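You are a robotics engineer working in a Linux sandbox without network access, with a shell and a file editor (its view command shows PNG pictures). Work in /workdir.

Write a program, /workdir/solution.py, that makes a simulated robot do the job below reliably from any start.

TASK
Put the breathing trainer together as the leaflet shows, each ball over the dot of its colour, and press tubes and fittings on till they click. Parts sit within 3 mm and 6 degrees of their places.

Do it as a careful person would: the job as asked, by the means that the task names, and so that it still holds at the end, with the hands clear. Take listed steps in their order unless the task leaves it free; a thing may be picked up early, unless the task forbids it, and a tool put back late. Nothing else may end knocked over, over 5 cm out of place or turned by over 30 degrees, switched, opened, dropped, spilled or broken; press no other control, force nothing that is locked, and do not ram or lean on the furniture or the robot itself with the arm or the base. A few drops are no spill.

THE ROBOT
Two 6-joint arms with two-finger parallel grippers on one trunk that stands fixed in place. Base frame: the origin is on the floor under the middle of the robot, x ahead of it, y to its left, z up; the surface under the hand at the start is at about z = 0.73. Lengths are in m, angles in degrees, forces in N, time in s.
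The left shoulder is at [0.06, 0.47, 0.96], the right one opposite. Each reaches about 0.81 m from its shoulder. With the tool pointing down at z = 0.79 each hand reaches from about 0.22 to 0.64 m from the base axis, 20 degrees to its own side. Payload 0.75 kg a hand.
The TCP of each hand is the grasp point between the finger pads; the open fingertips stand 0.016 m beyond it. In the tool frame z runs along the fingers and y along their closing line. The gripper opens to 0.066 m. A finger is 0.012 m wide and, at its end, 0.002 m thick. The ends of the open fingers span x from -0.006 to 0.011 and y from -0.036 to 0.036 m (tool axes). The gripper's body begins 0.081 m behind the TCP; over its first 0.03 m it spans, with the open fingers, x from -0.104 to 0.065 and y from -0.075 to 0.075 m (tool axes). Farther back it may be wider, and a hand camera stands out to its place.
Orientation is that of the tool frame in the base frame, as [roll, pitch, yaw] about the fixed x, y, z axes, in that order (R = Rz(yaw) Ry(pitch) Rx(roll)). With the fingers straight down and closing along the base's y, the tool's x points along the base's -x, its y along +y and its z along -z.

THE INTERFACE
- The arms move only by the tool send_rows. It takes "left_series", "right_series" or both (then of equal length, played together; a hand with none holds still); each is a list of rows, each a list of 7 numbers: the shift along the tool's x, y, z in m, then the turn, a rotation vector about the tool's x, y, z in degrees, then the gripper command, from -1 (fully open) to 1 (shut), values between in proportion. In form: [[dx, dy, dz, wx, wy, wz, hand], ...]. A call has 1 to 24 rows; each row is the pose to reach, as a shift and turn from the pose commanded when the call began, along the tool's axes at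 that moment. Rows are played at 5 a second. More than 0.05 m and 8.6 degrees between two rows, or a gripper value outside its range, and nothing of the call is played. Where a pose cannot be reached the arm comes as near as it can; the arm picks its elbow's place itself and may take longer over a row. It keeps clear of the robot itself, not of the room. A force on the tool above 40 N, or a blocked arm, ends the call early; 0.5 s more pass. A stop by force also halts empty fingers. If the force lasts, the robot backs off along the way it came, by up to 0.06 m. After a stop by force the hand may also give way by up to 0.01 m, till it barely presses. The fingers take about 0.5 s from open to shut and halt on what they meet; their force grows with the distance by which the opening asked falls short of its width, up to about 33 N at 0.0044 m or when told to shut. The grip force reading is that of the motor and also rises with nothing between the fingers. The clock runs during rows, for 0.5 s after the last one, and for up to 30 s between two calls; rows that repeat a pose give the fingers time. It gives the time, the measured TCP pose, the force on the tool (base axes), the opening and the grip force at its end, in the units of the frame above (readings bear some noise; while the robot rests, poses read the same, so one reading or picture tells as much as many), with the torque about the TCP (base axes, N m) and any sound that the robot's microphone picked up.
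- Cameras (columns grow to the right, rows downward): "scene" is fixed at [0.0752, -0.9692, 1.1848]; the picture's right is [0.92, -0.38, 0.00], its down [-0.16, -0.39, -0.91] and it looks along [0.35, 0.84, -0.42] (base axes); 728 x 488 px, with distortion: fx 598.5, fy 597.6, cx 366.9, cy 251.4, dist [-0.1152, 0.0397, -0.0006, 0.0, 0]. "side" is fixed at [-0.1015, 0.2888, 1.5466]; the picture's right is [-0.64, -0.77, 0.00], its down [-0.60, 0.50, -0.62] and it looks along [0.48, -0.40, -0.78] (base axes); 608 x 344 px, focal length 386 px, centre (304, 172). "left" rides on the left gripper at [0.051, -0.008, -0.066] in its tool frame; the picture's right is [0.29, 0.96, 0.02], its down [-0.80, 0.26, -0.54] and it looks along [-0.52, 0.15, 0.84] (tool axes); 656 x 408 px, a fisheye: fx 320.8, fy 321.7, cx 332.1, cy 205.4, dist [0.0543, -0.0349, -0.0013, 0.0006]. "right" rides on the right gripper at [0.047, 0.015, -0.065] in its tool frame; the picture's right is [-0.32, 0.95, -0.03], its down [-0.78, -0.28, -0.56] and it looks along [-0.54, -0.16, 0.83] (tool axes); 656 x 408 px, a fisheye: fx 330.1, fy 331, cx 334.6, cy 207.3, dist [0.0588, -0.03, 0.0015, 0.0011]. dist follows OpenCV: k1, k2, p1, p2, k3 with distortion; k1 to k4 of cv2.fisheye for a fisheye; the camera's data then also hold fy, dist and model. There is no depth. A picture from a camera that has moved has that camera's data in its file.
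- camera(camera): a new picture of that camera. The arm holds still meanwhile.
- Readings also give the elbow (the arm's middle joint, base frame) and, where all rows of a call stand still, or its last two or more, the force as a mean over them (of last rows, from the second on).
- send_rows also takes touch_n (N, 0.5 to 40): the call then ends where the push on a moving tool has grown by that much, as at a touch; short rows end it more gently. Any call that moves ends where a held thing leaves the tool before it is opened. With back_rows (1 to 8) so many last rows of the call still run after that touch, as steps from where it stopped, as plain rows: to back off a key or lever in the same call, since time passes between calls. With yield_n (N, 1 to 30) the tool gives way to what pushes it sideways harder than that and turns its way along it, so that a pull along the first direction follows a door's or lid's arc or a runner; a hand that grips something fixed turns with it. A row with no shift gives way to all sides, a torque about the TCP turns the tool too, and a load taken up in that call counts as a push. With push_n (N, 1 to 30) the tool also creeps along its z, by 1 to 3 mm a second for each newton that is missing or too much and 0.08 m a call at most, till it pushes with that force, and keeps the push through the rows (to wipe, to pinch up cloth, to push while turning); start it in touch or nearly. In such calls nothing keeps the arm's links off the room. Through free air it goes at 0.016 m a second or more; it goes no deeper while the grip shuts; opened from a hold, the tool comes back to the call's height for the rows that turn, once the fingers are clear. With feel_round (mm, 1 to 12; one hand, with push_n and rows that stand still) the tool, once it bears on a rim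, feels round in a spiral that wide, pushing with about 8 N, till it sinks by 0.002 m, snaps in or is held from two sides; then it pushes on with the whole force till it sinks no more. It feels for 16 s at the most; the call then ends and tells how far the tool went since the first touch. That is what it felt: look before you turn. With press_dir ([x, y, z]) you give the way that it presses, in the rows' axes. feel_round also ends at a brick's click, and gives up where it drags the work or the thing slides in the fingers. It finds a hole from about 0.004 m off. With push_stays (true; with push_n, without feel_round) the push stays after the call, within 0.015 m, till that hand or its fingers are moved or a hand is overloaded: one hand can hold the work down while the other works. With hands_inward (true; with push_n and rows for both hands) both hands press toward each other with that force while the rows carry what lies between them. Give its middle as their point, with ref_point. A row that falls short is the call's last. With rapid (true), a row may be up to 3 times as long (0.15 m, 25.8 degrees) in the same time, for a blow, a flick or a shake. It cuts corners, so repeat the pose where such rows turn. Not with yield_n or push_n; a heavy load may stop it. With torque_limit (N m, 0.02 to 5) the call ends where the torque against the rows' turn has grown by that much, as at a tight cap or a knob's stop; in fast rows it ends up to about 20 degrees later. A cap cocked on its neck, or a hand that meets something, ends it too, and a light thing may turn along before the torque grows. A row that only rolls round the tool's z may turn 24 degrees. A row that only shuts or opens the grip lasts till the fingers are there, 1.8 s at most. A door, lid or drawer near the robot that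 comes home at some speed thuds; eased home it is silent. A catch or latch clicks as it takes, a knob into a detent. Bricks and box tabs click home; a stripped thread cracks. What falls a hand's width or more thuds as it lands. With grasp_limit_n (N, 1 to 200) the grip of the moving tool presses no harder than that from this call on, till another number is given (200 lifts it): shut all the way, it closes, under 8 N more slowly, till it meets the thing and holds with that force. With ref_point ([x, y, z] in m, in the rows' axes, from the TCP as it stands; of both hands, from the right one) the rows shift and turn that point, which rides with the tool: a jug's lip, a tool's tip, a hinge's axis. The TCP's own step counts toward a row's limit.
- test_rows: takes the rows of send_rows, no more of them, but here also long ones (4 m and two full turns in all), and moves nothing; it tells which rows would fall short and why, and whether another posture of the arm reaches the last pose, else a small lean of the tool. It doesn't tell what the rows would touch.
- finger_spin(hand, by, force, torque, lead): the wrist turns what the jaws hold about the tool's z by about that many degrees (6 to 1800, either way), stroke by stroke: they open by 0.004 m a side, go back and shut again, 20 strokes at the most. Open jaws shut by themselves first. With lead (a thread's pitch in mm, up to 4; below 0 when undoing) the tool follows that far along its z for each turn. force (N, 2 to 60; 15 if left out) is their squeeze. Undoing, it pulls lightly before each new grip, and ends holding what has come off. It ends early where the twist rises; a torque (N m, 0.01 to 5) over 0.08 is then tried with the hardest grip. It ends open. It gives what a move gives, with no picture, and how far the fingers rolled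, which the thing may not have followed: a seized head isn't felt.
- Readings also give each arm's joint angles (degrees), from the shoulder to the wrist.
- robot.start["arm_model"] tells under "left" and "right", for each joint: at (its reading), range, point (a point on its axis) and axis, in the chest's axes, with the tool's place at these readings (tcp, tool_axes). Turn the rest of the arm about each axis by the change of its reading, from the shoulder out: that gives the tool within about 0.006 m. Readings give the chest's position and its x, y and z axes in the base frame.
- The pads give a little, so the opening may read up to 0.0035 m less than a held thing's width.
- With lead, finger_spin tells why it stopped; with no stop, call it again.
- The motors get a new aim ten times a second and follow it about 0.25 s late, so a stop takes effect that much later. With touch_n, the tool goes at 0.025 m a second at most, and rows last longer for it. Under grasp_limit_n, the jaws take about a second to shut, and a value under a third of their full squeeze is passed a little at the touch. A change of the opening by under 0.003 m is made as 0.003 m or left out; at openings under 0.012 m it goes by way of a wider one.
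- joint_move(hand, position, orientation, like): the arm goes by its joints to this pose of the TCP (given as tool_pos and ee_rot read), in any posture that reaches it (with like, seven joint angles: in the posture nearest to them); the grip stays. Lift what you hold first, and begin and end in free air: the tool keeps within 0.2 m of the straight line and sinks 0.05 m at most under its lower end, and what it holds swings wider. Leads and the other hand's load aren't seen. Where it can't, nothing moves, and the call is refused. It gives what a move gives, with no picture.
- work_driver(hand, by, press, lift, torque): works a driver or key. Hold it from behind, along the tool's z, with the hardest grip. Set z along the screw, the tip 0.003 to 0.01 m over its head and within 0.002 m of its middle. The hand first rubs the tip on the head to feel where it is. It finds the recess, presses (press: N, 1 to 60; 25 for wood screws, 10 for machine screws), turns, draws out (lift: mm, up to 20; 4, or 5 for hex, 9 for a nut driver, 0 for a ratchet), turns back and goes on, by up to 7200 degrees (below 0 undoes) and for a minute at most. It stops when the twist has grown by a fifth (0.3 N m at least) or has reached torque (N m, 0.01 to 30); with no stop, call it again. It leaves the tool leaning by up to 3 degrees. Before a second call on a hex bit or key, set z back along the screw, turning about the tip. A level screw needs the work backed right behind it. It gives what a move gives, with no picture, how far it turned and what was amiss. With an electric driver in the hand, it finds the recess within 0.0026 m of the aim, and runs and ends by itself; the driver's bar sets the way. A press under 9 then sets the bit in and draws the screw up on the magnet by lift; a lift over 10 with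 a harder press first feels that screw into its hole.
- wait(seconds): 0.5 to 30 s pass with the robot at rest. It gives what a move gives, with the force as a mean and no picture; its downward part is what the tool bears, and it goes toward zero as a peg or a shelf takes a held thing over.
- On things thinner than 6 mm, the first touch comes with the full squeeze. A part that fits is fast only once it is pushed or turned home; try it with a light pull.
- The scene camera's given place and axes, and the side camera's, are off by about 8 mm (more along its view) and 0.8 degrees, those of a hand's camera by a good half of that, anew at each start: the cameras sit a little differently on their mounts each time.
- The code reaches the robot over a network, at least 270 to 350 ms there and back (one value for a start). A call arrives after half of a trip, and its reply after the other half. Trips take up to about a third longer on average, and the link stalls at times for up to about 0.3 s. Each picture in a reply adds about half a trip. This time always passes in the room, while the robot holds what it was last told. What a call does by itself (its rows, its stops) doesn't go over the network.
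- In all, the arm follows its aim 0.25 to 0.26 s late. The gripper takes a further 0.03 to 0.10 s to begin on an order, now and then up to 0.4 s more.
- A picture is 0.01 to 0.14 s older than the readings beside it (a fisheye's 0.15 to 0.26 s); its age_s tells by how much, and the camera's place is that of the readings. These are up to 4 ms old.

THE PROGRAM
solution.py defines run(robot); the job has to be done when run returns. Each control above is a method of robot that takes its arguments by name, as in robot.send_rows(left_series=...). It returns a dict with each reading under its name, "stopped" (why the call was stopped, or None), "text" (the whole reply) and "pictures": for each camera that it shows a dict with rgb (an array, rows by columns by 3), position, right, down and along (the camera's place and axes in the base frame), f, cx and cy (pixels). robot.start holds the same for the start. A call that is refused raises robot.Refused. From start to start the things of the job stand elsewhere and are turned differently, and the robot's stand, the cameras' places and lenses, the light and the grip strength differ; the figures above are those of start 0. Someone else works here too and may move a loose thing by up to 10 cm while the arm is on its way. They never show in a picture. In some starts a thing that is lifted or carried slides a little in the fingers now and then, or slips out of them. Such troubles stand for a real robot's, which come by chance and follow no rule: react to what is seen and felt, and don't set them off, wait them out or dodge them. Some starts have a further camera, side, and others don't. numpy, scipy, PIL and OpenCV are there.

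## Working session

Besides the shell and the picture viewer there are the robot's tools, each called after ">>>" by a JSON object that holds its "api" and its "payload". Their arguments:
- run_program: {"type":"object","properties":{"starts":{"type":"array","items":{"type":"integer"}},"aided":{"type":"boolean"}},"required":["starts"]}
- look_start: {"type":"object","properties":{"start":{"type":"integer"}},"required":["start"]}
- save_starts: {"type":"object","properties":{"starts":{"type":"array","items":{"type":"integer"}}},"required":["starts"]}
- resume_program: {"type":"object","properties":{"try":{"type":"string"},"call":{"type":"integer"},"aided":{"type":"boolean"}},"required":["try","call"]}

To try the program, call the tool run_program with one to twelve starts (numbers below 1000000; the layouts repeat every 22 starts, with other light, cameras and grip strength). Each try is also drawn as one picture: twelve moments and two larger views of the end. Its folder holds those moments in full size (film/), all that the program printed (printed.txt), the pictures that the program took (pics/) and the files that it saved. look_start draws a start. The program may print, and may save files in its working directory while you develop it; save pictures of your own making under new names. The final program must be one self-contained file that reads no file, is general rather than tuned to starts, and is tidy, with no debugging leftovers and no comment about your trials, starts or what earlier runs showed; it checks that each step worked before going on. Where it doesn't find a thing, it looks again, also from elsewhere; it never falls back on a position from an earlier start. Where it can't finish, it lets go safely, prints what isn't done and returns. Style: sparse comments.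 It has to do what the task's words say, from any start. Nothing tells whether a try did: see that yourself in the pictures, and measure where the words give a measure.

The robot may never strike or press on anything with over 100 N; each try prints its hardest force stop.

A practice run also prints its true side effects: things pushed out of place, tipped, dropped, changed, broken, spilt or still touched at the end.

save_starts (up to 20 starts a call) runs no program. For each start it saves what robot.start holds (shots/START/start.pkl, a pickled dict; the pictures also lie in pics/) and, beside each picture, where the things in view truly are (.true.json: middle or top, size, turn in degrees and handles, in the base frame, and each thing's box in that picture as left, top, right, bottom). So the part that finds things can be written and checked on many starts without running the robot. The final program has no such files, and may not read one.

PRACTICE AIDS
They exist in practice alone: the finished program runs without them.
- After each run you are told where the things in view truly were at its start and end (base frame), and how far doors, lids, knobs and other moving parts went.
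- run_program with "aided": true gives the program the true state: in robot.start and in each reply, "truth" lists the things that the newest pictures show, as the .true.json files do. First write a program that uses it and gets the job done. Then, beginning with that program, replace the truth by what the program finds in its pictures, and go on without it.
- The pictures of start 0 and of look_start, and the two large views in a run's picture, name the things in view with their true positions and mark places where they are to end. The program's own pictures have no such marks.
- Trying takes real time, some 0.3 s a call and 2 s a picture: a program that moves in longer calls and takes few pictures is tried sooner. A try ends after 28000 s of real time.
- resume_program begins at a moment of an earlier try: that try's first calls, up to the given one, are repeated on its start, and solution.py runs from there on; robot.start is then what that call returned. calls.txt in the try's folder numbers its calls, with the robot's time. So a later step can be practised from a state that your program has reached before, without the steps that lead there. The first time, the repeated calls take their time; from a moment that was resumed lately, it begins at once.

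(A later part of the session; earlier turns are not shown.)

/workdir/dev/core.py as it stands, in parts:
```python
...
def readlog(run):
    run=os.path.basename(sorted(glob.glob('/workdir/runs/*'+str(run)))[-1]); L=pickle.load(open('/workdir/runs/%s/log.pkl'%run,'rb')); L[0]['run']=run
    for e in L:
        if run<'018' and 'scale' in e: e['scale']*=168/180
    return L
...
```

>>> {"api": "run_program", "payload": {"starts": [226,227,228,229,230,231,232,233,234,235,236,237], "aided": true}}

```text
start 226: the program ran to its end; ended at 1170 s after 701 calls; force stops 0; side effects: none; picture: runs/019_start226/film.png
truly, at the start (base frame, m): breathing trainer base middle [0.484, -0.077, 0.777], turned -51.0 degrees; ball seat middle [0.385, 0.223, 0.738], turned 129.0 degrees; red ball middle [0.444, 0.138, 0.739], turned -78.0 degrees; ball seat middle [0.326, 0.249, 0.732], turned 78.0 degrees; yellow ball middle [0.351, 0.104, 0.739], turned 16.0 degrees; ball seat middle [0.458, 0.071, 0.738], turned 132.0 degrees; green ball middle [0.336, 0.174, 0.739], turned -107.0 degrees; clear tube middle [0.473, 0.265, 0.738], turned 93.0 degrees; clear tube middle [0.502, 0.162, 0.743], turned -147.0 degrees; clear tube middle [0.645, 0.197, 0.738], turned -164.0 degrees; trainer head middle [0.354, -0.4, 0.738], turned 82.0 degrees; round filter middle [0.28, -0.282, 0.745], turned -141.0 degrees; ribbed neck middle [0.463, -0.247, 0.738], turned -114.0 degrees; flat mouthpiece middle [0.303, -0.379, 0.736], turned 154.0 degrees; grey fittings board middle [0.389, -0.312, 0.728], turned -110.0 degrees; white tube board middle [0.458, 0.137, 0.728], turned -93.0 degrees
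truly, at the end (base frame, m): breathing trainer base middle [0.372, -0.084, 0.777], turned 37.0 degrees; ball seat middle [0.376, -0.058, 0.749], turned -163.0 degrees; red ball middle [0.341, -0.084, 0.769], turned 160.0 degrees; ball seat middle [0.341, -0.084, 0.749], turned -48.0 degrees; yellow ball middle [0.376, -0.058, 0.769], turned -78.0 degrees; ball seat middle [0.41, -0.031, 0.749], turned 168.0 degrees; green ball middle [0.41, -0.031, 0.769], turned -85.0 degrees; clear tube middle [0.41, -0.031, 0.786], turned 79.0 degrees; clear tube middle [0.341, -0.084, 0.786], turned 80.0 degrees; clear tube middle [0.376, -0.058, 0.786], turned 67.0 degrees; trainer head middle [0.361, -0.069, 0.837], turned 37.0 degrees; round filter middle [0.344, -0.139, 0.764], turned 92.0 degrees; ribbed neck middle [0.344, -0.139, 0.804], turned -60.0 degrees; flat mouthpiece middle [0.344, -0.139, 0.848], turned -143.0 degrees; filter cap middle [0.477, -0.585, 0.741], turned -99.0 degrees; felt filter middle [0.488, -0.52, 0.737], turned -99.0 degrees
The trainer is put together.

start 227: the program ran to its end; ended at 1695 s after 1007 calls; force stops 0; side effects: none; picture: runs/019_start227/film.png
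truly, at the start (base frame, m): breathing trainer base middle [0.384, -0.198, 0.79], turned 115.0 degrees; ball seat middle [0.474, 0.108, 0.748], turned -124.0 degrees; red ball middle [0.307, 0.152, 0.749], turned -163.0 degrees; ball seat middle [0.543, 0.074, 0.748], turned -174.0 degrees; yellow ball middle [0.437, -0.004, 0.749], turned 124.0 degrees; ball seat middle [0.402, -0.044, 0.748], turned -48.0 degrees; green ball middle [0.304, 0.081, 0.749], turned 85.0 degrees; clear tube middle [0.589, -0.023, 0.748], turned 131.0 degrees; clear tube middle [0.451, 0.046, 0.754], turned -73.0 degrees; clear tube middle [0.489, -0.046, 0.787], turned -123.0 degrees; trainer head middle [0.41, -0.511, 0.749], turned -151.0 degrees; round filter middle [0.256, -0.4, 0.756], turned 138.0 degrees; ribbed neck middle [0.239, -0.327, 0.748], turned 0.0 degrees; flat mouthpiece middle [0.276, -0.344, 0.746], turned -34.0 degrees; white tube board middle [0.415, 0.038, 0.738], turned -102.0 degrees; grey fittings board middle [0.365, -0.418, 0.737], turned -90.0 degrees
truly, at the end (base frame, m): breathing trainer base middle [0.284, -0.185, 0.79], turned 36.0 degrees; ball seat middle [0.287, -0.157, 0.76], turned -73.0 degrees; red ball middle [0.25, -0.185, 0.781], turned 51.0 degrees; ball seat middle [0.326, -0.13, 0.76], turned 132.0 degrees; yellow ball middle [0.287, -0.157, 0.781], turned -23.0 degrees; ball seat middle [0.25, -0.185, 0.76], turned 157.0 degrees; green ball middle [0.326, -0.13, 0.781], turned -142.0 degrees; clear tube middle [0.325, -0.129, 0.799], turned 132.0 degrees; clear tube middle [0.25, -0.184, 0.799], turned -27.0 degrees; clear tube middle [0.288, -0.157, 0.799], turned -124.0 degrees; trainer head middle [0.272, -0.169, 0.854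], turned 37.0 degrees; round filter middle [0.251, -0.244, 0.776], turned 128.0 degrees; ribbed neck middle [0.251, -0.244, 0.819], turned -5.0 degrees; flat mouthpiece middle [0.252, -0.244, 0.867], turned -144.0 degrees; grey fittings board middle [0.365, -0.418, 0.737], turned -90.0 degrees; felt filter middle [0.51, -0.706, 0.747], turned -70.0 degrees
The trainer is put together.

start 228: the program ran to its end; ended at 856 s after 537 calls; force stops 0; side effects: none; picture: runs/019_start228/film.png
truly, at the start (base frame, m): breathing trainer base middle [0.375, -0.128, 0.785], turned 131.0 degrees; ball seat middle [0.257, 0.166, 0.739], turned -123.0 degrees; red ball middle [0.423, 0.181, 0.746], turned 79.0 degrees; ball seat middle [0.351, 0.196, 0.745], turned -47.0 degrees; yellow ball middle [0.304, 0.007, 0.74], turned -149.0 degrees; ball seat middle [0.396, 0.037, 0.745], turned 88.0 degrees; green ball middle [0.407, 0.228, 0.74], turned 151.0 degrees; clear tube middle [0.521, 0.236, 0.746], turned 74.0 degrees; clear tube middle [0.431, 0.111, 0.751], turned 158.0 degrees; clear tube middle [0.476, 0.044, 0.782], turned 26.0 degrees; trainer head middle [0.406, -0.353, 0.746], turned 83.0 degrees; round filter middle [0.315, -0.268, 0.753], turned -124.0 degrees; ribbed neck middle [0.33, -0.355, 0.746], turned -111.0 degrees; flat mouthpiece middle [0.251, -0.404, 0.746], turned 84.0 degrees; breathing trainer leaflet middle [0.626, -0.183, 0.862], turned -100.0 degrees; grey fittings board middle [0.34, -0.35, 0.735], turned -97.0 degrees
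truly, at the end (base frame, m): breathing trainer base middle [0.323, -0.076, 0.785], turned 30.0 degrees; ball seat middle [0.367, -0.028, 0.757], turned 28.0 degrees; red ball middle [0.291, -0.072, 0.776], turned -131.0 degrees; ball seat middle [0.329, -0.05, 0.757], turned -2.0 degrees; yellow ball middle [0.329, -0.05, 0.776], turned 173.0 degrees; ball seat middle [0.291, -0.072, 0.757], turned -91.0 degrees; green ball middle [0.367, -0.028, 0.776], turned 47.0 degrees; clear tube middle [0.367, -0.028, 0.794], turned -154.0 degrees; clear tube middle [0.329, -0.05, 0.794], turned 54.0 degrees; clear tube middle [0.292, -0.072, 0.794], turned -63.0 degrees; trainer head middle [0.313, -0.06, 0.845], turned 31.0 degrees; round filter middle [0.287, -0.128, 0.772], turned 177.0 degrees; ribbed neck middle [0.287, -0.128, 0.812], turned -16.0 degrees; flat mouthpiece middle [0.286, -0.126, 0.857], turned -65.0 degrees; filter cap middle [0.482, -0.622, 0.748], turned -111.0 degrees; felt filter middle [0.504, -0.563, 0.745], turned -111.0 degrees
The trainer is put together.

start 229: the program ran to its end; ended at 755 s after 468 calls; force stops 0; side effects: none; picture: runs/019_start229/film.png
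truly, at the start (base frame, m): breathing trainer base middle [0.401, -0.032, 0.793], turned 35.0 degrees; ball seat middle [0.391, 0.252, 0.751], turned 44.0 degrees; red ball middle [0.303, 0.302, 0.746], turned -158.0 degrees; ball seat middle [0.361, 0.288, 0.749], turned -140.0 degrees; yellow ball middle [0.414, 0.181, 0.752], turned -113.0 degrees; ball seat middle [0.384, 0.151, 0.751], turned -117.0 degrees; green ball middle [0.432, 0.153, 0.752], turned -162.0 degrees; clear tube middle [0.472, 0.246, 0.757], turned -37.0 degrees; clear tube middle [0.553, 0.253, 0.757], turned -18.0 degrees; clear tube middle [0.536, 0.131, 0.757], turned 66.0 degrees; trainer head middle [0.409, -0.302, 0.752], turned 76.0 degrees; round filter middle [0.315, -0.182, 0.759], turned 68.0 degrees; ribbed neck middle [0.27, -0.302, 0.752], turned -12.0 degrees; flat mouthpiece middle [0.262, -0.225, 0.749], turned -163.0 degrees; white tube board middle [0.421, 0.176, 0.741], turned -93.0 degrees; muslin cloth middle [0.565, 0.402, 0.757], its own corners [[0.586, 0.409, 0.735], [0.544, 0.293, 0.735], [0.632, 0.348, 0.735], [0.573, 0.527, 0.735]], 25% lying open
truly, at the end (base frame, m): breathing trainer base middle [0.4, -0.03, 0.793], turned 35.0 degrees; ball seat middle [0.405, -0.003, 0.763], turned 108.0 degrees; red ball middle [0.368, -0.029, 0.784], turned 118.0 degrees; ball seat middle [0.368, -0.029, 0.763], turned 44.0 degrees; yellow ball middle [0.405, -0.003, 0.784], turned 70.0 degrees; ball seat middle [0.442, 0.023, 0.763], turned 7.0 degrees; green ball middle [0.442, 0.023, 0.784], turned -36.0 degrees; clear tube middle [0.405, -0.003, 0.802], turned 54.0 degrees; clear tube middle [0.368, -0.029, 0.802], turned 77.0 degrees; clear tube middle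 [0.442, 0.023, 0.802], turned 98.0 degrees; trainer head middle [0.389, -0.014, 0.856], turned 35.0 degrees; round filter middle [0.315, -0.182, 0.759], turned 68.0 degrees; ribbed neck middle [0.27, -0.302, 0.752], turned -12.0 degrees; flat mouthpiece middle [0.262, -0.225, 0.749], turned -163.0 degrees; filter cap middle [0.473, -0.571, 0.753], turned -104.0 degrees; felt filter middle [0.488, -0.509, 0.751], turned -104.0 degrees
Not fitted: head, filter, neck, mouthpiece (no free way for the hand).

start 230: the program ran to its end; ended at 870 s after 535 calls; force stops 0; side effects: none; picture: runs/019_start230/film.png
truly, at the start (base frame, m): breathing trainer base middle [0.505, -0.009, 0.791], turned -176.0 degrees; ball seat middle [0.52, 0.256, 0.75], turned -94.0 degrees; red ball middle [0.4, 0.154, 0.751], turned 138.0 degrees; ball seat middle [0.343, 0.272, 0.75], turned -17.0 degrees; yellow ball middle [0.478, 0.217, 0.751], turned 108.0 degrees; ball seat middle [0.466, 0.109, 0.75], turned 119.0 degrees; green ball middle [0.426, 0.203, 0.751], turned -141.0 degrees; clear tube middle [0.566, 0.284, 0.756], turned -162.0 degrees; clear tube middle [0.411, 0.293, 0.756], turned -165.0 degrees; clear tube middle [0.575, 0.147, 0.756], turned 173.0 degrees; trainer head middle [0.472, -0.312, 0.751], turned -32.0 degrees; round filter middle [0.311, -0.3, 0.758], turned -166.0 degrees; ribbed neck middle [0.427, -0.354, 0.75], turned -126.0 degrees; flat mouthpiece middle [0.325, -0.391, 0.748], turned 29.0 degrees; white tube board middle [0.455, 0.202, 0.74], turned -89.0 degrees; muslin cloth middle [0.584, 0.436, 0.755], its own corners [[0.605, 0.445, 0.733], [0.57, 0.326, 0.733], [0.654, 0.386, 0.733], [0.585, 0.562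, 0.733]], 25% lying open
truly, at the end (base frame, m): breathing trainer base middle [0.363, -0.014, 0.791], turned 68.0 degrees; ball seat middle [0.352, 0.012, 0.761], turned -83.0 degrees; red ball middle [0.335, -0.031, 0.782], turned -107.0 degrees; ball seat middle [0.335, -0.031, 0.761], turned 6.0 degrees; yellow ball middle [0.352, 0.012, 0.782], turned -147.0 degrees; ball seat middle [0.368, 0.054, 0.761], turned -101.0 degrees; green ball middle [0.368, 0.054, 0.782], turned -163.0 degrees; clear tube middle [0.352, 0.012, 0.8], turned 50.0 degrees; clear tube middle [0.335, -0.03, 0.8], turned 65.0 degrees; clear tube middle [0.369, 0.054, 0.8], turned 27.0 degrees; trainer head middle [0.345, -0.007, 0.853], turned 68.0 degrees; round filter middle [0.367, -0.079, 0.777], turned 172.0 degrees; ribbed neck middle [0.367, -0.079, 0.819], turned -10.0 degrees; flat mouthpiece middle [0.367, -0.079, 0.865], turned 70.0 degrees; filter cap middle [0.583, -0.509, 0.752], turned -96.0 degrees; knurled air nozzle middle [0.576, -0.574, 0.753], turned -96.0 degrees
The trainer is put together.

start 231: the program ran to its end; ended at 86 s after 70 calls; force stops 0; side effects: none; picture: runs/019_start231/film.png
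truly, at the start (base frame, m): breathing trainer base middle [0.503, -0.129, 0.791], turned 104.0 degrees; ball seat middle [0.428, 0.201, 0.745], turned 16.0 degrees; red ball middle [0.507, 0.137, 0.751], turned -12.0 degrees; ball seat middle [0.412, 0.065, 0.75], turned 146.0 degrees; yellow ball middle [0.35, -0.01, 0.751], turned -131.0 degrees; ball seat middle [0.442, 0.005, 0.75], turned -34.0 degrees; green ball middle [0.303, 0.14, 0.746], turned -156.0 degrees; clear tube middle [0.632, 0.096, 0.75], turned 133.0 degrees; clear tube middle [0.474, 0.082, 0.756], turned 129.0 degrees; clear tube middle [0.645, 0.036, 0.75], turned 162.0 degrees; trainer head middle [0.531, -0.418, 0.751], turned -79.0 degrees; round filter middle [0.435, -0.281, 0.752], turned 88.0 degrees; ribbed neck middle [0.431, -0.426, 0.751], turned 89.0 degrees; flat mouthpiece middle [0.524, -0.281, 0.749], turned 70.0 degrees; white tube board middle [0.452, 0.083, 0.741], turned -86.0 degrees; grey fittings board middle [0.498, -0.386, 0.74], turned -69.0 degrees
truly, at the end (base frame, m): breathing trainer base middle [0.503, -0.129, 0.791], turned 104.0 degrees; ball seat middle [0.428, 0.201, 0.745], turned 16.0 degrees; red ball middle [0.507, 0.137, 0.751], turned -12.0 degrees; ball seat middle [0.412, 0.065, 0.75], turned 146.0 degrees; yellow ball middle [0.35, -0.01, 0.751], turned -131.0 degrees; ball seat middle [0.442, 0.005, 0.75], turned -34.0 degrees; green ball middle [0.303, 0.14, 0.746], turned -156.0 degrees; clear tube middle [0.632, 0.096, 0.75], turned 133.0 degrees; clear tube middle [0.474, 0.082, 0.756], turned 129.0 degrees; clear tube middle [0.645, 0.036, 0.75], turned 162.0 degrees; trainer head middle [0.531, -0.418, 0.751], turned -79.0 degrees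; round filter middle [0.435, -0.281, 0.752], turned 88.0 degrees; ribbed neck middle [0.431, -0.426, 0.751], turned 89.0 degrees; flat mouthpiece middle [0.524, -0.281, 0.749], turned 70.0 degrees; grey fittings board middle [0.498, -0.386, 0.74], turned -69.0 degrees; knurled air nozzle middle [0.591, -0.619, 0.755], turned -121.0 degrees
Not fitted: seat for the red ball, seat for the yellow ball, seat for the green ball, tube for the red ball, tube for the yellow ball, tube for the green ball, red ball, yellow ball, green ball, head, filter, neck, mouthpiece (the base is not in sight).

start 232: the program ran to its end; ended at 844 s after 590 calls; force stops 0; side effects: none; picture: runs/019_start232/film.png
truly, at the start (base frame, m): breathing trainer base middle [0.36, -0.169, 0.781], turned -102.0 degrees; ball seat middle [0.315, 0.183, 0.734], turned 63.0 degrees; red ball middle [0.241, -0.055, 0.741], turned -60.0 degrees; ball seat middle [0.384, 0.064, 0.74], turned -51.0 degrees; yellow ball middle [0.468, 0.112, 0.741], turned 170.0 degrees; ball seat middle [0.364, -0.018, 0.74], turned 38.0 degrees; green ball middle [0.371, 0.163, 0.735], turned -124.0 degrees; clear tube middle [0.328, 0.079, 0.746], turned -16.0 degrees; clear tube middle [0.441, 0.032, 0.778], turned 148.0 degrees; clear tube middle [0.552, 0.098, 0.74], turned -96.0 degrees; trainer head middle [0.413, -0.436, 0.741], turned 108.0 degrees; round filter middle [0.279, -0.426, 0.748], turned 37.0 degrees; ribbed neck middle [0.337, -0.449, 0.741], turned 163.0 degrees; flat mouthpiece middle [0.217, -0.411, 0.736], turned -62.0 degrees; white tube board middle [0.354, 0.036, 0.731], turned -92.0 degrees; grey fittings board middle [0.358, -0.418, 0.73], turned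 -99.0 degrees
truly, at the end (base frame, m): breathing trainer base middle [0.319, -0.152, 0.781], turned 18.0 degrees; ball seat middle [0.373, -0.113, 0.752], turned 137.0 degrees; red ball middle [0.24, -0.055, 0.741], turned -60.0 degrees; ball seat middle [0.331, -0.127, 0.752], turned 145.0 degrees; yellow ball middle [0.468, 0.112, 0.741], turned 170.0 degrees; ball seat middle [0.288, -0.141, 0.752], turned 138.0 degrees; green ball middle [0.371, 0.163, 0.735], turned -124.0 degrees; clear tube middle [0.331, -0.127, 0.79], turned -31.0 degrees; clear tube middle [0.289, -0.141, 0.79], turned -15.0 degrees; clear tube middle [0.373, -0.113, 0.79], turned 78.0 degrees; trainer head middle [0.413, -0.436, 0.741], turned 108.0 degrees; round filter middle [0.279, -0.426, 0.748], turned 37.0 degrees; ribbed neck middle [0.337, -0.449, 0.741], turned 163.0 degrees; flat mouthpiece middle [0.217, -0.411, 0.736], turned -62.0 degrees; filter cap middle [0.484, -0.637, 0.742], turned -129.0 degrees; felt filter middle [0.524, -0.588, 0.74], turned -129.0 degrees
Not fitted: red ball, yellow ball, green ball, head, filter, neck, mouthpiece (the part is not in sight).

start 233: the program ran to its end; ended at 849 s after 532 calls; force stops 0; side effects: none; picture: runs/019_start233/film.png
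truly, at the start (base frame, m): breathing trainer base middle [0.439, -0.139, 0.783], turned 179.0 degrees; ball seat middle [0.553, 0.115, 0.744], turned 67.0 degrees; red ball middle [0.391, 0.118, 0.745], turned -146.0 degrees; ball seat middle [0.32, 0.19, 0.744], turned 96.0 degrees; yellow ball middle [0.545, 0.172, 0.745], turned -171.0 degrees; ball seat middle [0.385, 0.036, 0.744], turned -150.0 degrees; green ball middle [0.333, 0.077, 0.745], turned 46.0 degrees; clear tube middle [0.406, 0.204, 0.749], turned -65.0 degrees; clear tube middle [0.445, 0.119, 0.749], turned 25.0 degrees; clear tube middle [0.49, -0.068, 0.744], turned 68.0 degrees; trainer head middle [0.445, -0.466, 0.744], turned 51.0 degrees; round filter middle [0.237, -0.282, 0.748], turned 173.0 degrees; ribbed neck middle [0.334, -0.341, 0.744], turned -114.0 degrees; flat mouthpiece middle [0.376, -0.306, 0.742], turned 87.0 degrees; grey fittings board middle [0.374, -0.372, 0.734], turned -92.0 degrees; white tube board middle [0.43, 0.11, 0.734], turned -96.0 degrees
truly, at the end (base frame, m): breathing trainer base middle [0.335, -0.086, 0.783], turned 48.0 degrees; ball seat middle [0.363, -0.028, 0.755], turned 56.0 degrees; red ball middle [0.305, -0.092, 0.775], turned -157.0 degrees; ball seat middle [0.334, -0.06, 0.755], turned -140.0 degrees; yellow ball middle [0.334, -0.06, 0.775], turned 158.0 degrees; ball seat middle [0.305, -0.092, 0.755], turned 3.0 degrees; green ball middle [0.363, -0.028, 0.775], turned -147.0 degrees; clear tube middle [0.305, -0.092, 0.792], turned 74.0 degrees; clear tube middle [0.334, -0.06, 0.792], turned 70.0 degrees; clear tube middle [0.363, -0.028, 0.792], turned -175.0 degrees; trainer head middle [0.321, -0.074, 0.843], turned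 48.0 degrees; round filter middle [0.317, -0.146, 0.77], turned 124.0 degrees; ribbed neck middle [0.317, -0.146, 0.81], turned -86.0 degrees; flat mouthpiece middle [0.317, -0.146, 0.854], turned -128.0 degrees; felt filter middle [0.425, -0.64, 0.745], turned -79.0 degrees; jet cone middle [0.489, -0.628, 0.754], turned -79.0 degrees
The trainer is put together.

start 234: the program ran to its end; ended at 1149 s after 708 calls; force stops 0; side effects: none; picture: runs/019_start234/film.png
truly, at the start (base frame, m): breathing trainer base middle [0.448, -0.027, 0.779], turned -85.0 degrees; ball seat middle [0.408, 0.247, 0.739], turned -129.0 degrees; red ball middle [0.284, 0.218, 0.734], turned 121.0 degrees; ball seat middle [0.443, 0.23, 0.739], turned -54.0 degrees; yellow ball middle [0.3, -0.001, 0.734], turned 179.0 degrees; ball seat middle [0.455, 0.092, 0.733], turned -57.0 degrees; green ball middle [0.309, 0.293, 0.74], turned -53.0 degrees; clear tube middle [0.45, 0.303, 0.744], turned -139.0 degrees; clear tube middle [0.528, 0.245, 0.745], turned 80.0 degrees; clear tube middle [0.542, 0.136, 0.745], turned 161.0 degrees; trainer head middle [0.465, -0.239, 0.74], turned -42.0 degrees; round filter middle [0.339, -0.352, 0.747], turned -94.0 degrees; ribbed neck middle [0.318, -0.214, 0.739], turned -63.0 degrees; flat mouthpiece middle [0.283, -0.144, 0.731], turned 121.0 degrees; white tube board middle [0.431, 0.211, 0.729], turned -90.0 degrees; grey fittings board middle [0.416, -0.266, 0.729], turned -85.0 degrees
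truly, at the end (base frame, m): breathing trainer base middle [0.415, -0.048, 0.779], turned 49.0 degrees; ball seat middle [0.384, -0.054, 0.75], turned -160.0 degrees; red ball middle [0.384, -0.054, 0.771], turned -156.0 degrees; ball seat middle [0.442, 0.013, 0.75], turned 36.0 degrees; yellow ball middle [0.414, -0.021, 0.771], turned -155.0 degrees; ball seat middle [0.414, -0.021, 0.75], turned 11.0 degrees; green ball middle [0.442, 0.013, 0.771], turned 103.0 degrees; clear tube middle [0.385, -0.054, 0.788], turned 86.0 degrees; clear tube middle [0.413, -0.021, 0.788], turned 88.0 degrees; clear tube middle [0.442, 0.012, 0.788], turned 67.0 degrees; trainer head middle [0.401, -0.036, 0.84], turned 49.0 degrees; round filter middle [0.398, -0.109, 0.766], turned -119.0 degrees; ribbed neck middle [0.398, -0.109, 0.807], turned -31.0 degrees; flat mouthpiece middle [0.398, -0.109, 0.852], turned 51.0 degrees; filter cap middle [0.559, -0.534, 0.743], turned -97.0 degrees; knurled air nozzle middle [0.55, -0.603, 0.744], turned -97.0 degrees
The trainer is put together.

start 235: the program ran to its end; ended at 804 s after 503 calls; force stops 0; side effects: none; picture: runs/019_start235/film.png
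truly, at the start (base frame, m): breathing trainer base middle [0.454, -0.053, 0.782], turned 48.0 degrees; ball seat middle [0.448, 0.288, 0.735], turned 137.0 degrees; red ball middle [0.328, 0.186, 0.742], turned 17.0 degrees; ball seat middle [0.466, 0.18, 0.741], turned 125.0 degrees; yellow ball middle [0.287, 0.06, 0.736], turned 107.0 degrees; ball seat middle [0.469, 0.104, 0.741], turned 109.0 degrees; green ball middle [0.33, 0.229, 0.742], turned 83.0 degrees; clear tube middle [0.509, 0.255, 0.746], turned -22.0 degrees; clear tube middle [0.423, 0.225, 0.747], turned -63.0 degrees; clear tube middle [0.587, 0.167, 0.745], turned -99.0 degrees; trainer head middle [0.448, -0.382, 0.742], turned 95.0 degrees; round filter middle [0.307, -0.421, 0.749], turned -127.0 degrees; ribbed neck middle [0.333, -0.212, 0.739], turned 89.0 degrees; flat mouthpiece middle [0.384, -0.355, 0.739], turned 0.0 degrees; white tube board middle [0.443, 0.166, 0.731], turned -90.0 degrees; muslin cloth middle [0.571, 0.4, 0.747], its own corners [[0.592, 0.408, 0.725], [0.554, 0.29, 0.725], [0.64, 0.349, 0.725], [0.574, 0.526, 0.725]], 25% lying open
truly, at the end (base frame, m): breathing trainer base middle [0.371, -0.038, 0.782], turned 30.0 degrees; ball seat middle [0.378, -0.012, 0.753], turned 14.0 degrees; red ball middle [0.34, -0.034, 0.773], turned -138.0 degrees; ball seat middle [0.34, -0.034, 0.753], turned 109.0 degrees; yellow ball middle [0.378, -0.012, 0.773], turned 85.0 degrees; ball seat middle [0.417, 0.011, 0.753], turned -177.0 degrees; green ball middle [0.417, 0.011, 0.773], turned -161.0 degrees; clear tube middle [0.379, -0.012, 0.791], turned 71.0 degrees; clear tube middle [0.417, 0.01, 0.791], turned 69.0 degrees; clear tube middle [0.34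, -0.034, 0.791], turned 55.0 degrees; trainer head middle [0.362, -0.021, 0.844], turned 30.0 degrees; round filter middle [0.307, -0.421, 0.749], turned -127.0 degrees; ribbed neck middle [0.333, -0.212, 0.739], turned 88.0 degrees; flat mouthpiece middle [0.384, -0.355, 0.739], turned 0.0 degrees; felt filter middle [0.535, -0.582, 0.74], turned -45.0 degrees; jet cone middle [0.578, -0.539, 0.749], turned -45.0 degrees
Not fitted: head, filter, neck, mouthpiece (no free way for the hand).

start 236: the program ran to its end; ended at 600 s after 368 calls; force stops 0; side effects: none; picture: runs/019_start236/film.png
truly, at the start (base frame, m): breathing trainer base middle [0.406, 0.023, 0.794], turned -170.0 degrees; ball seat middle [0.39, 0.23, 0.754], turned -144.0 degrees; red ball middle [0.498, 0.34, 0.754], turned -35.0 degrees; ball seat middle [0.287, 0.317, 0.752], turned 106.0 degrees; yellow ball middle [0.295, 0.133, 0.749], turned -174.0 degrees; ball seat middle [0.481, 0.138, 0.748], turned -70.0 degrees; green ball middle [0.281, 0.235, 0.749], turned 169.0 degrees; clear tube middle [0.386, 0.302, 0.759], turned -119.0 degrees; clear tube middle [0.554, 0.264, 0.759], turned -152.0 degrees; clear tube middle [0.577, 0.157, 0.754], turned -40.0 degrees; trainer head middle [0.526, -0.201, 0.754], turned -87.0 degrees; round filter middle [0.468, -0.187, 0.761], turned 2.0 degrees; ribbed neck middle [0.453, -0.329, 0.753], turned -17.0 degrees; flat mouthpiece middle [0.457, -0.263, 0.752], turned 31.0 degrees; grey fittings board middle [0.479, -0.218, 0.743], turned -75.0 degrees; white tube board middle [0.431, 0.247, 0.744], turned -84.0 degrees
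truly, at the end (base frame, m): breathing trainer base middle [0.373, -0.528, 0.794], turned -148.0 degrees; ball seat middle [0.367, -0.554, 0.765], turned 164.0 degrees; red ball middle [0.498, 0.34, 0.754], turned -35.0 degrees; ball seat middle [0.33, -0.578, 0.765], turned -66.0 degrees; yellow ball middle [0.295, 0.133, 0.749], turned -174.0 degrees; ball seat middle [0.404, -0.531, 0.765], turned 132.0 degrees; green ball middle [0.281, 0.235, 0.749], turned 169.0 degrees; clear tube middle [0.404, -0.531, 0.803], turned -148.0 degrees; clear tube middle [0.319, 0.098, 0.785], turned 19.0 degrees; clear tube middle [0.577, 0.157, 0.754], turned -40.0 degrees; trainer head middle [0.526, -0.201, 0.754], turned -87.0 degrees; round filter middle [0.468, -0.187, 0.761], turned 2.0 degrees; ribbed neck middle [0.453, -0.329, 0.753], turned -17.0 degrees; flat mouthpiece middle [0.457, -0.263, 0.752], turned 31.0 degrees; muslin cloth middle [0.539, 0.492, 0.759], its own corners [[0.559, 0.502, 0.738], [0.534, 0.381, 0.738], [0.613, 0.448, 0.738], [0.528, 0.617, 0.738]], 25% lying open; filter cap middle [0.655, -0.514, 0.756], turned -86.0 degrees
Not fitted: tube for the yellow ball, tube for the green ball, red ball, yellow ball, green ball, head, filter, neck, mouthpiece (the base is not in sight).

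start 237: the program ran to its end; ended at 941 s after 580 calls; force stops 0; side effects: none; picture: runs/019_start237/film.png
truly, at the start (base frame, m): breathing trainer base middle [0.529, -0.038, 0.795], turned -19.0 degrees; ball seat middle [0.487, 0.332, 0.748], turned 9.0 degrees; red ball middle [0.569, 0.302, 0.755], turned -60.0 degrees; ball seat middle [0.429, 0.175, 0.754], turned -20.0 degrees; yellow ball middle [0.391, 0.118, 0.755], turned -58.0 degrees; ball seat middle [0.483, 0.097, 0.748], turned 38.0 degrees; green ball middle [0.452, 0.241, 0.755], turned -116.0 degrees; clear tube middle [0.325, 0.377, 0.754], turned -91.0 degrees; clear tube middle [0.345, 0.243, 0.76], turned 85.0 degrees; clear tube middle [0.623, 0.289, 0.754], turned 2.0 degrees; trainer head middle [0.544, -0.355, 0.754], turned 62.0 degrees; round filter middle [0.502, -0.231, 0.762], turned 175.0 degrees; ribbed neck middle [0.391, -0.304, 0.754], turned 142.0 degrees; flat mouthpiece middle [0.337, -0.266, 0.747], turned 130.0 degrees; white tube board middle [0.452, 0.209, 0.744], turned -85.0 degrees; grey fittings board middle [0.497, -0.243, 0.743], turned -100.0 degrees
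truly, at the end (base frame, m): breathing trainer base middle [0.395, -0.01, 0.795], turned 30.0 degrees; ball seat middle [0.363, -0.006, 0.766], turned 110.0 degrees; red ball middle [0.363, -0.006, 0.786], turned -131.0 degrees; ball seat middle [0.441, 0.039, 0.766], turned 83.0 degrees; yellow ball middle [0.402, 0.017, 0.786], turned -53.0 degrees; ball seat middle [0.402, 0.017, 0.766], turned 50.0 degrees; green ball middle [0.441, 0.039, 0.786], turned -24.0 degrees; clear tube middle [0.402, 0.017, 0.804], turned -65.0 degrees; clear tube middle [0.363, -0.006, 0.804], turned 58.0 degrees; clear tube middle [0.442, 0.04, 0.804], turned 87.0 degrees; trainer head middle [0.385, 0.007, 0.859], turned 30.0 degrees; round filter middle [0.502, -0.231, 0.762], turned 175.0 degrees; ribbed neck middle [0.391, -0.304, 0.754], turned 142.0 degrees; flat mouthpiece middle [0.337, -0.266, 0.747], turned 130.0 degrees; muslin cloth middle [0.563, 0.452, 0.759], its own corners [[0.583, 0.462, 0.737], [0.558, 0.341, 0.737], [0.637, 0.407, 0.737], [0.554, 0.577, 0.737]], 25% lying open; knurled air nozzle middle [0.619, -0.453, 0.756], turned -134.0 degrees
Not fitted: head, filter, neck, mouthpiece (no free way for the hand).
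```

```bash
cd /workdir/dev; export OMP_NUM_THREADS=1; for s in 226 227 228 229 230 231 232 233 234 235 236 237; do echo == $s; python rep.py 019_start$s xx | cut -c1-170; done
```

```text
== 226
318 REFUSED it found no way there; nothing moved
402 REFUSED it found no way there; nothing moved
403 REFUSED it found no way there; nothing moved
680 REFUSED it found no way there; nothing moved
681 REFUSED it found no way there; nothing moved
764 attempt head 1 no free way for the hand ['insert', 'align', 'observe', 'post_observer', 'travel', 'route']
795 attempt head 2 no free way for the hand ['insert', 'align', 'observe', 'post_observer', 'travel', 'route']
826 attempt head 3 no free way for the hand ['insert', 'align', 'observe', 'post_observer', 'travel', 'route']
837 attempt head 4 there is no place to put the part down ['regain', 'put_aside']
1019 REFUSED it found no way there; nothing moved
== 227
87 STOPPED stopped in row 2 (right hand): the force on the tool changed by as much as was asked; the 
212 REFUSED it found no way there; nothing moved
213 REFUSED it found no way there; nothing moved
216 REFUSED it found no way there; nothing moved
423 REFUSED it found no way there; nothing moved
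424 REFUSED it found no way there; nothing moved
425 REFUSED it found no way there; nothing moved
426 REFUSED it found no way there; nothing moved
427 REFUSED it found no way there; nothing moved
428 attempt tube for the red ball 1 it found no way there; nothing moved ['insert', 'put_aside', 'park', 'travel', 'swing', 'swing', 'swing', 'swing', 'swing', 'swing', '
439 REFUSED it found no way there; nothing moved
441 REFUSED it found no way there; nothing moved
442 REFUSED it found no way there; nothing moved
545 attempt tube for the red ball 2 it does not click []
804 attempt tube for the green ball 1 no hand can get at the part ['fetch']
836 attempt tube for the green ball 2 no hand can get at the part ['fetch']
882 attempt tube for the green ball 3 something is in the way of the fingers ['fetch', 'pick']
940 REFUSED it found no way there; nothing moved
941 REFUSED it found no way there; nothing moved
950 STOPPED stopped in row 2 (right hand): the force on the tool changed by as much as was asked; the 
1185 attempt head 1 no free way for the hand ['insert', 'align', 'observe', 'post_observer', 'travel', 'route']
1320 STOPPED stopped in row 3 (right hand): the force on the tool changed by as much as was asked; the 
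== 228
86 STOPPED stopped in row 3 (right hand): the force on the tool changed by as much as was asked; the 
257 REFUSED it found no way there; nothing moved
710 REFUSED it found no way there; nothing moved
769 REFUSED it found no way there; nothing moved
== 229
224 REFUSED it found no way there; nothing moved
559 attempt head 1 no free way for the hand ['insert', 'align', 'observe', 'post_observer', 'travel', 'route']
588 attempt head 2 no free way for the hand ['insert', 'align', 'observe', 'post_observer', 'travel', 'route']
617 attempt head 3 no free way for the hand ['insert', 'align', 'observe', 'post_observer', 'travel', 'route']
627 attempt head 4 there is no place to put the part down ['regain', 'put_aside']
654 attempt head 5 no free way for the hand ['insert', 'align', 'observe', 'post_observer', 'travel', 'route']
683 attempt head 6 no free way for the hand ['insert', 'align', 'observe', 'post_observer', 'travel', 'route']
694 attempt head 7 there is no place to put the part down ['regain', 'put_aside']
722 STOPPED stopped in row 3 (right hand): the force on the tool changed by as much as was asked; the 
== 230
81 REFUSED it found no way there; nothing moved
82 REFUSED it found no way there; nothing moved
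389 REFUSED it found no way there; nothing moved
402 REFUSED it found no way there; nothing moved
== 231
19 note the base is not in sight
37 note the base is not in sight
55 note the base is not in sight
73 note the base is not in sight
== 232
412 REFUSED it found no way there; nothing moved
454 attempt red ball 1 the part is not in sight ['fetch']
501 attempt red ball 2 the part is not in sight ['fetch']
546 attempt red ball 3 the part is not in sight ['fetch']
591 attempt red ball 4 the part is not in sight ['fetch']
636 attempt red ball 5 the part is not in sight ['fetch']
681 attempt red ball 6 the part is not in sight ['fetch']
726 attempt red ball 7 the part is not in sight ['fetch']
== 233
87 STOPPED stopped in row 2 (right hand): the force on the tool changed by as much as was asked; the 
298 REFUSED it found no way there; nothing moved
319 REFUSED it found no way there; nothing moved
694 REFUSED it found no way there; nothing moved
751 REFUSED it found no way there; nothing moved
== 234
80 REFUSED it found no way there; nothing moved
324 REFUSED it found no way there; nothing moved
325 REFUSED it found no way there; nothing moved
391 REFUSED it found no way there; nothing moved
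617 attempt head 1 no free way for the hand ['insert', 'align', 'observe', 'post_observer', 'travel', 'route']
676 attempt filter 1 the part is no longer there ['fetch', 'pick', 'sight_part']
908 attempt mouthpiece 1 the base is no longer there ['insert', 'align']
933 attempt mouthpiece 2 the place is out of reach with this grip ['insert', 'approach']
== 235
86 STOPPED stopped in row 3 (right hand): the force on the tool changed by as much as was asked; the 
321 REFUSED it found no way there; nothing moved
604 attempt head 1 no free way for the hand ['insert', 'align', 'observe', 'post_observer', 'travel', 'route']
633 attempt head 2 no free way for the hand ['insert', 'align', 'observe', 'post_observer', 'travel', 'route']
662 attempt head 3 no free way for the hand ['insert', 'align', 'observe', 'post_observer', 'travel', 'route']
673 attempt head 4 there is no place to put the part down ['regain', 'put_aside']
700 attempt head 5 no free way for the hand ['insert', 'align', 'observe', 'post_observer', 'travel', 'route']
729 attempt head 6 no free way for the hand ['insert', 'align', 'observe', 'post_observer', 'travel', 'route']
740 attempt head 7 there is no place to put the part down ['regain', 'put_aside']
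769 STOPPED stopped in row 5 (right hand): the force on the tool changed by as much as was asked; the 
== 236
81 REFUSED it found no way there; nothing moved
82 REFUSED it found no way there; nothing moved
265 REFUSED it found no way there; nothing moved
266 REFUSED it found no way there; nothing moved
411 HEARD thud, thud
427 attempt tube for the yellow ball 1 the base is no longer there ['insert', 'approach', 'align']
451 attempt tube for the yellow ball 2 the base is not in sight ['regain', 'find_base']
473 attempt tube for the yellow ball 3 the base is not in sight ['regain', 'find_base']
495 attempt tube for the yellow ball 4 the base is not in sight ['regain', 'find_base']
517 attempt tube for the yellow ball 5 the base is not in sight ['regain', 'find_base']
539 attempt tube for the yellow ball 6 the base is not in sight ['regain', 'find_base']
561 attempt tube for the yellow ball 7 the base is not in sight ['regain', 'find_base']
== 237
83 REFUSED it found no way there; nothing moved
84 REFUSED it found no way there; nothing moved
87 REFUSED it found no way there; nothing moved
95 STOPPED stopped in row 2 (left hand): the force on the tool changed by as much as was asked; the c
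271 REFUSED it found no way there; nothing moved
272 REFUSED it found no way there; nothing moved
716 attempt head 1 no free way for the hand ['insert', 'align', 'observe', 'post_observer', 'travel', 'route']
744 attempt head 2 no free way for the hand ['insert', 'align', 'observe', 'post_observer', 'travel', 'route']
772 attempt head 3 no free way for the hand ['insert', 'align', 'observe', 'post_observer', 'travel', 'route']
783 attempt head 4 there is no place to put the part down ['regain', 'put_aside']
810 attempt head 5 no free way for the hand ['insert', 'align', 'observe', 'post_observer', 'travel', 'route']
838 attempt head 6 no free way for the hand ['insert', 'align', 'observe', 'post_observer', 'travel', 'route']
849 attempt head 7 there is no place to put the part down ['regain', 'put_aside']
878 STOPPED stopped in row 5 (right hand): the force on the tool changed by as much as was asked; the 
```

```bash
cd /workdir/dev; export OMP_NUM_THREADS=1; python rep.py 019_start236 marks,truth,calls 385 428 | cut -c1-200; python - <<'E'
from core import *
L=readlog('019_start236')
for i in range(405,414):
    e=L[i]
    if e['n']=='joint_move': print(i,e['kw']['hand'],np.array(e['kw']['like']),e.get('r',{}).get('t'),e.get('r',{}).get('text','')[:200])
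    elif 'r' in e and 't' in e['r']: print(i,e['n'],e['r']['t'],e['r'].get('left_joint angles'),e['r'].get('right_joint angles'))
E
```

```text
385    send_rows r (353,-15,846) gap 0.0 [-3.3 -4.6  1.4] 
386 let 9 TUBE [ 0.9  0.4 -1.2] lean 0
387   TRUTH send_rows base(381,-1,860) t0 y69 seat(370,23,831) t0 y-15 seat(386,65,831) t0 y128 seat(354,-18,832) t0 y-13 tube(354,-17,869) t180 y68
387    send_rows r (353,-16,913) gap 0.0 [ 0.5  0.4 -4.6] 
388 attempt tube for the yellow ball 0 None 
389 choose 1.5
390   TRUTH joint_move base(354,-530,1031) t8 y-149 seat(351,-556,1002) t8 y126 seat(312,-579,997) t8 y-91 seat(389,-534,1007) t8 y128 tube(384,-534,1044) t172 y-150
390    joint_move r (380,-534,1087) gap 0.0 [ 4.5 -0.8 -0.7] 
391    joint_move l (531,295,827) gap 38.1 [1.1 0.2 0.8] 
392    send_rows l (531,295,826) gap 66.0 [1.3 0.2 2. ] 
395 sight l TUBE 0.45 162.0 [-3.2 -0.9 -0.4] [ 0.1  0.1 -0. ] TUBE(547,267,759) t89 y130
396    send_rows l (531,295,826) gap 48.0 [ 0.5 -0.1  1.8] 
397    joint_move l (528,295,803) gap 48.0 [0.8 0.6 1.2] 
400 sight l TUBE 0.38 194.0 [-0.1  0.1  0. ] [-0.  -0.   0.1] TUBE(547,267,759) t89 y130
401    send_rows l (527,295,788) gap 48.0 [0.4 0.7 2.3] 
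402    send_rows l (527,294,770) gap 48.0 [-3.6  1.   2.5] 
403 down [ 0.2 -0.3 -0.3] lean 29
404   TRUTH send_rows tube(554,261,760) t90 y-141
404    send_rows l (529,294,771) gap 31.2 [-2.3  1.   1.2] 
405 shut 31.2
406   TRUTH send_rows tube(555,262,801) t90 y-142
406    send_rows l (530,293,812) gap 31.2 [ 0.4 -0.6 -3.1] 
409 held l TUBE 0.43 0.43 [-0.1  0.8  0.4] [-0.6 -0.  -1. ] 
410   TRUTH joint_move tube(517,120,905) t71 y47
410    joint_move l (487,139,927) gap 31.2 [ 4.2 -2.6 -2.1] 
411   TRUTH joint_move base(373,-528,794) t0 y-148 seat(367,-554,765) t0 y164 seat(330,-578,765) t0 y-66 seat(404,-531,765) t0 y132 tube(404,-531,803) t180 y-148 tube(372,24,866) t2 y43
411    joint_move l (376,30,906) gap 31.2 [-3.7  1.7  0.6] thud, thud
411 HEARD thud, thud
414 held l TUBE 0.49 0.49 [ 0.  -1.1 -0.8] [ 0.7 -0.6  1.2] 
415 base l BASE 0.06 228.0 [14.2  7.7 -0.6] [ 0.1  0.  -1.5] 
416    joint_move r (411,-50,866) gap 0.0 [-4.1 -3.3  1.1] 
417    send_rows r (411,-49,867) gap 65.7 [-3.7 -2.9  0.7] 
420 base r BASE 0.03 396.0 [ -3.4 -10.2  -0.7] [0.1 0.1 4.3] 
421    joint_move r (430,-75,1071) gap 65.7 [-0.7  0.  -3.4] 
422    joint_move r (304,12,1056) gap 65.7 [1.4 4.8 0.7] 
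423    joint_move r (281,15,855) gap 65.7 [-0.7 -4.4  0.5] 
426 base r BASE 0.04 331.0 [-3.3  7.8 -0.8] [0.1 0.  5.7] 
427 attempt tube for the yellow ball 1 the base is no longer there ['insert', 'approach', 'align']
428   TRUTH joint_move tube(410,539,1064) t67 y-20
428    joint_move l (378,535,1089) gap 31.2 [4.5 0.4 1.6] 
406 send_rows 458.4 [14.3, 29.2, 0.0, 104.8, 40.5, 25.2, -66.5] [-11.5, -11.3, 0.0, 97.7, 0.2, 85.9, -0.3]
407 wait 459.7 [14.3, 29.2, 0.0, 104.8, 40.5, 25.2, -66.5] [-11.5, -11.3, 0.0, 97.7, 0.2, 85.9, -0.3]
410 left [25.01 24.16  0.   90.47 53.19 49.9  -0.59] 462.4 t: 462.4
left_tool_pos: [0.4871, 0.1386, 0.9267]
left_ee_rot: [-135.0, 0.7, -174.6]
left_ft_force: [4.2, -2.6, -2.1]
left_wrist_torque: [0.07, -0.08, 0.01]
left_finger_gap: 0.0312
left_gripper_force: 
411 left [35.64 40.72  0.   77.03 65.47 74.77 65.18] 464.3 t: 464.3
left_tool_pos: [0.3756, 0.0296, 0.9059]
left_ee_rot: [-178.9, -60.6, -124.3]
left_ft_force: [-3.7, 1.7, 0.6]
left_wrist_torque: [0.08, -0.1, 0.05]
left_finger_gap: 0.0312
left_gripper_force: 
412 wait 465.7 [35.6, 41.0, 0.0, 77.7, 65.0, 74.4, 64.9] [-11.5, -11.5, 0.0, 97.7, 0.2, 85.9, -0.3]
```

View /workdir/runs/019_start236/film.png

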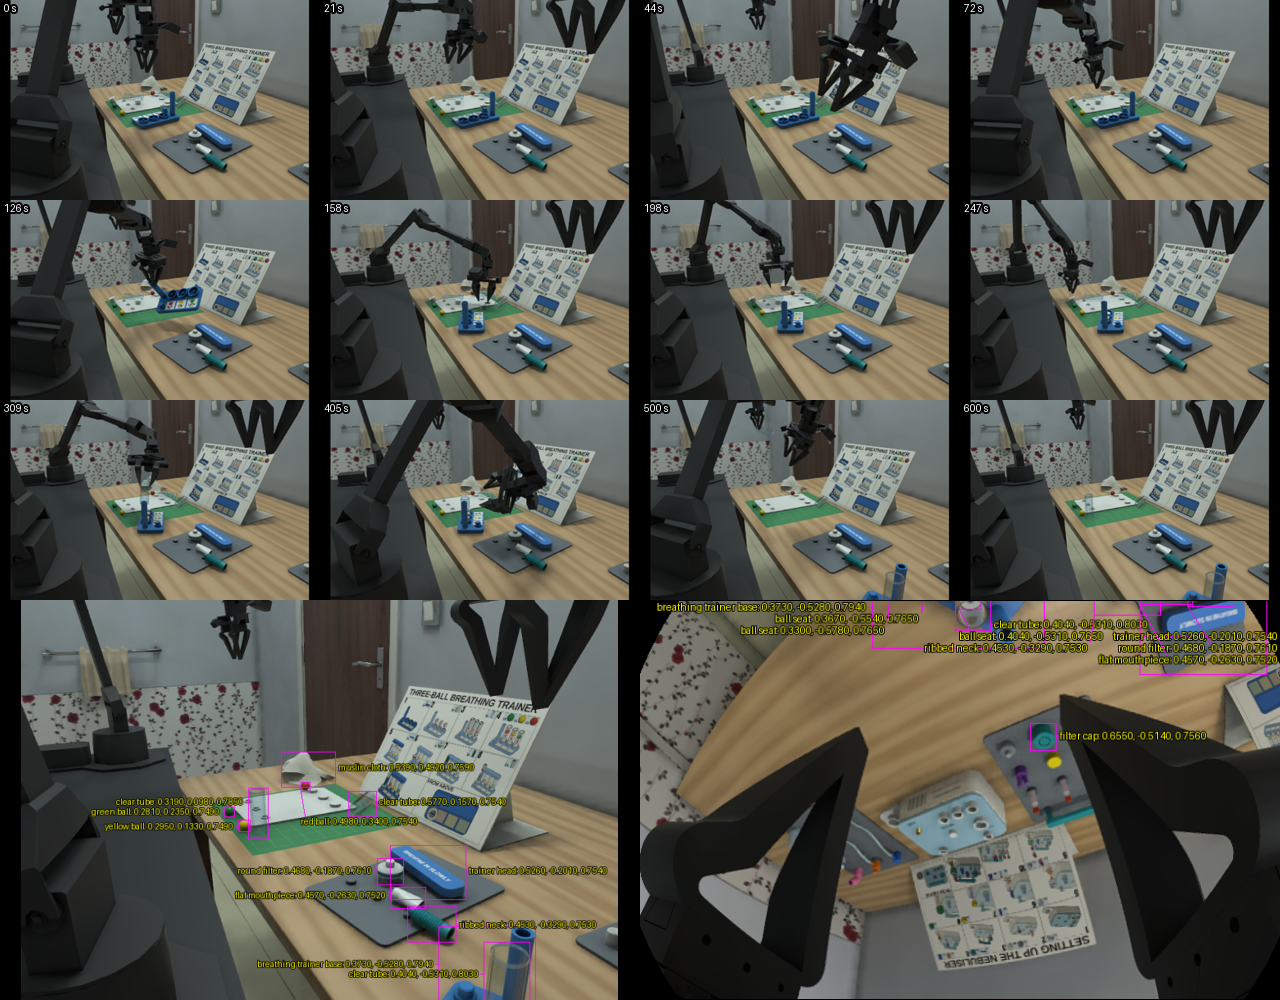

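```bash
cd /workdir/dev; export OMP_NUM_THREADS=1; python rep.py 019_start236 marks 262 388 | grep -v -e ' base ' -e ' held ' | cut -c1-150; python pk.py TUBE 019_start236
```

```text
265 REFUSED it found no way there; nothing moved
266 REFUSED it found no way there; nothing moved
274 joint l TUBE [0.2 0.  0.6] [-0.2  0.   0. ] 35/134
284 joint l TUBE [-0.3 -0.1  0.5] [ 0.1 -0.4  0.1] 50/137 28/138
288 peck 0 TUBE [-0.6  0.7 22.4] lean 41
293 sunk 0 TUBE [ 0.3 -0.7  2.5] lean 41
295 force 9 [-2.2  0.6  9.9] [ 0.4 -0.4 -0.2] 0
297 force 16 [-1.7  1.8 14.5] [ 0.4 -0.1 -0.4] 0
299 force 22 [-2.7  1.5 18.4] [ 0.8 -0.1 -0.4] 0
301 force 26 [ 0.9 -0.9 18.9] [ 0.3 -0.9 -0.6] 0
303 force 30 [-2.9  1.  21.9] [-0.3 -0.7 -0.7] 0
305 force 33 [-3.3  1.3 24.7] [-1.1 -1.1 -1.3] 0
307 force 36 [ 1.2 -3.8 26.2] [-1.8 -1.7 -1.7] 0
316 joint l TUBE [-0.2  0.   0.7] [ 0.2 -0.1  0. ] 50/146 36/131
320 force 9 [-0.8 -0.4  9.5] [0. 0. 0.] 0
322 force 16 [-2.   2.4 14.8] [-0.   0.  -0.2] 0
324 force 22 [-1.4  2.3 18.3] [-0.  -0.1 -0.3] 0
326 force 26 [ 0.6  0.2 20.1] [ 0.1 -0.2 -0.4] 0
328 force 30 [-3.8  2.9 22.7] [-0.1 -0.3 -0.5] 0
330 force 33 [-2.8  0.9 24.1] [-1.9 -2.2 -1.2] 0
332 force 36 [-0.6 -1.4 23.9] [-1.9 -2.2 -1.2] 0
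341 joint l TUBE [-0.4 -0.3 -0.4] [ 0.5 -0.3  0.1] 59/155 25/134
345 force 9 [-1.1 -0.2  9. ] [-0.1 -0.2 -0. ] 0
347 force 16 [-3.5  3.4 13.6] [ 0.  -0.3 -0.2] 0
349 force 22 [ 0.9 -0.3 17.8] [ 0.1 -1.  -0.2] 0
351 force 26 [-1.1  0.1 20.3] [-0.1 -1.3 -0.4] 0
353 force 30 [-0.1 -1.7 21.8] [-0.9 -1.6 -0.8] 0
355 force 33 [-2.9  0.9 23.1] [-1.3 -1.6 -1.1] 0
357 force 36 [-1.  -1.3 24.1] [-2.7 -2.6 -1.7] 0
359 let 0 TUBE [-4.8 -5.8 -0.1] lean 43
376 force 9 [-1.3 -3.6  8.1] [ 0.2 -0.1 -0.4] 0
378 force 16 [-1.7 -2.2 13. ] [ 0.2 -0.  -0.6] 0
380 force 22 [ 0.1  0.  17.4] [ 0.2 -0.  -0.7] 0
382 force 26 [-2.2 -3.4 19.4] [ 0.2  0.1 -0.8] 0
384 force 30 [-2.  -1.9 19.4] [-0.1 -0.1 -1.9] 1
386 let 9 TUBE [ 0.9  0.4 -1.2] lean 0
388 attempt tube for the yellow ball 0 None 
019_start236 288 peck 0 TUBE foot [-0.8  1.4 22.6] mid [-0.7  1.4 22.6] true [-2.2 -2.4 41.7] tilt [0.1 0.1] 3 F [ 5.2 -5.7 -2. ]
019_start236 293 sunk 0 TUBE foot [-0.4 -0.7  2.6] mid [-0.  -0.3  2.6] true [-1.2 -4.4 22.7] tilt [0.4 0.6] 4 F [-0.6  1.2  4.9]
019_start236 359 let 0 TUBE foot [-3.7 -6.2  0. ] mid [-4.2 -5.9  0. ] true [-3.2 -7.4 20.7] tilt [-0.6  0.5] 5 F [-4.1  3.3  3.4]Traceback (most recent call last):
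  File "/workdir/dev/pk.py", line 15, in <module>
    P=m['pose']@m['held']; c=[t for t in tr if t['name']==NM[sh]]
      ~~~~~~~~~^~~~~~~~~~
ValueError: matmul: Input operand 1 does not have enough dimensions (has 0, gufunc core with signature (n?,k),(k,m?)->(n?,m?) requires 1)
```

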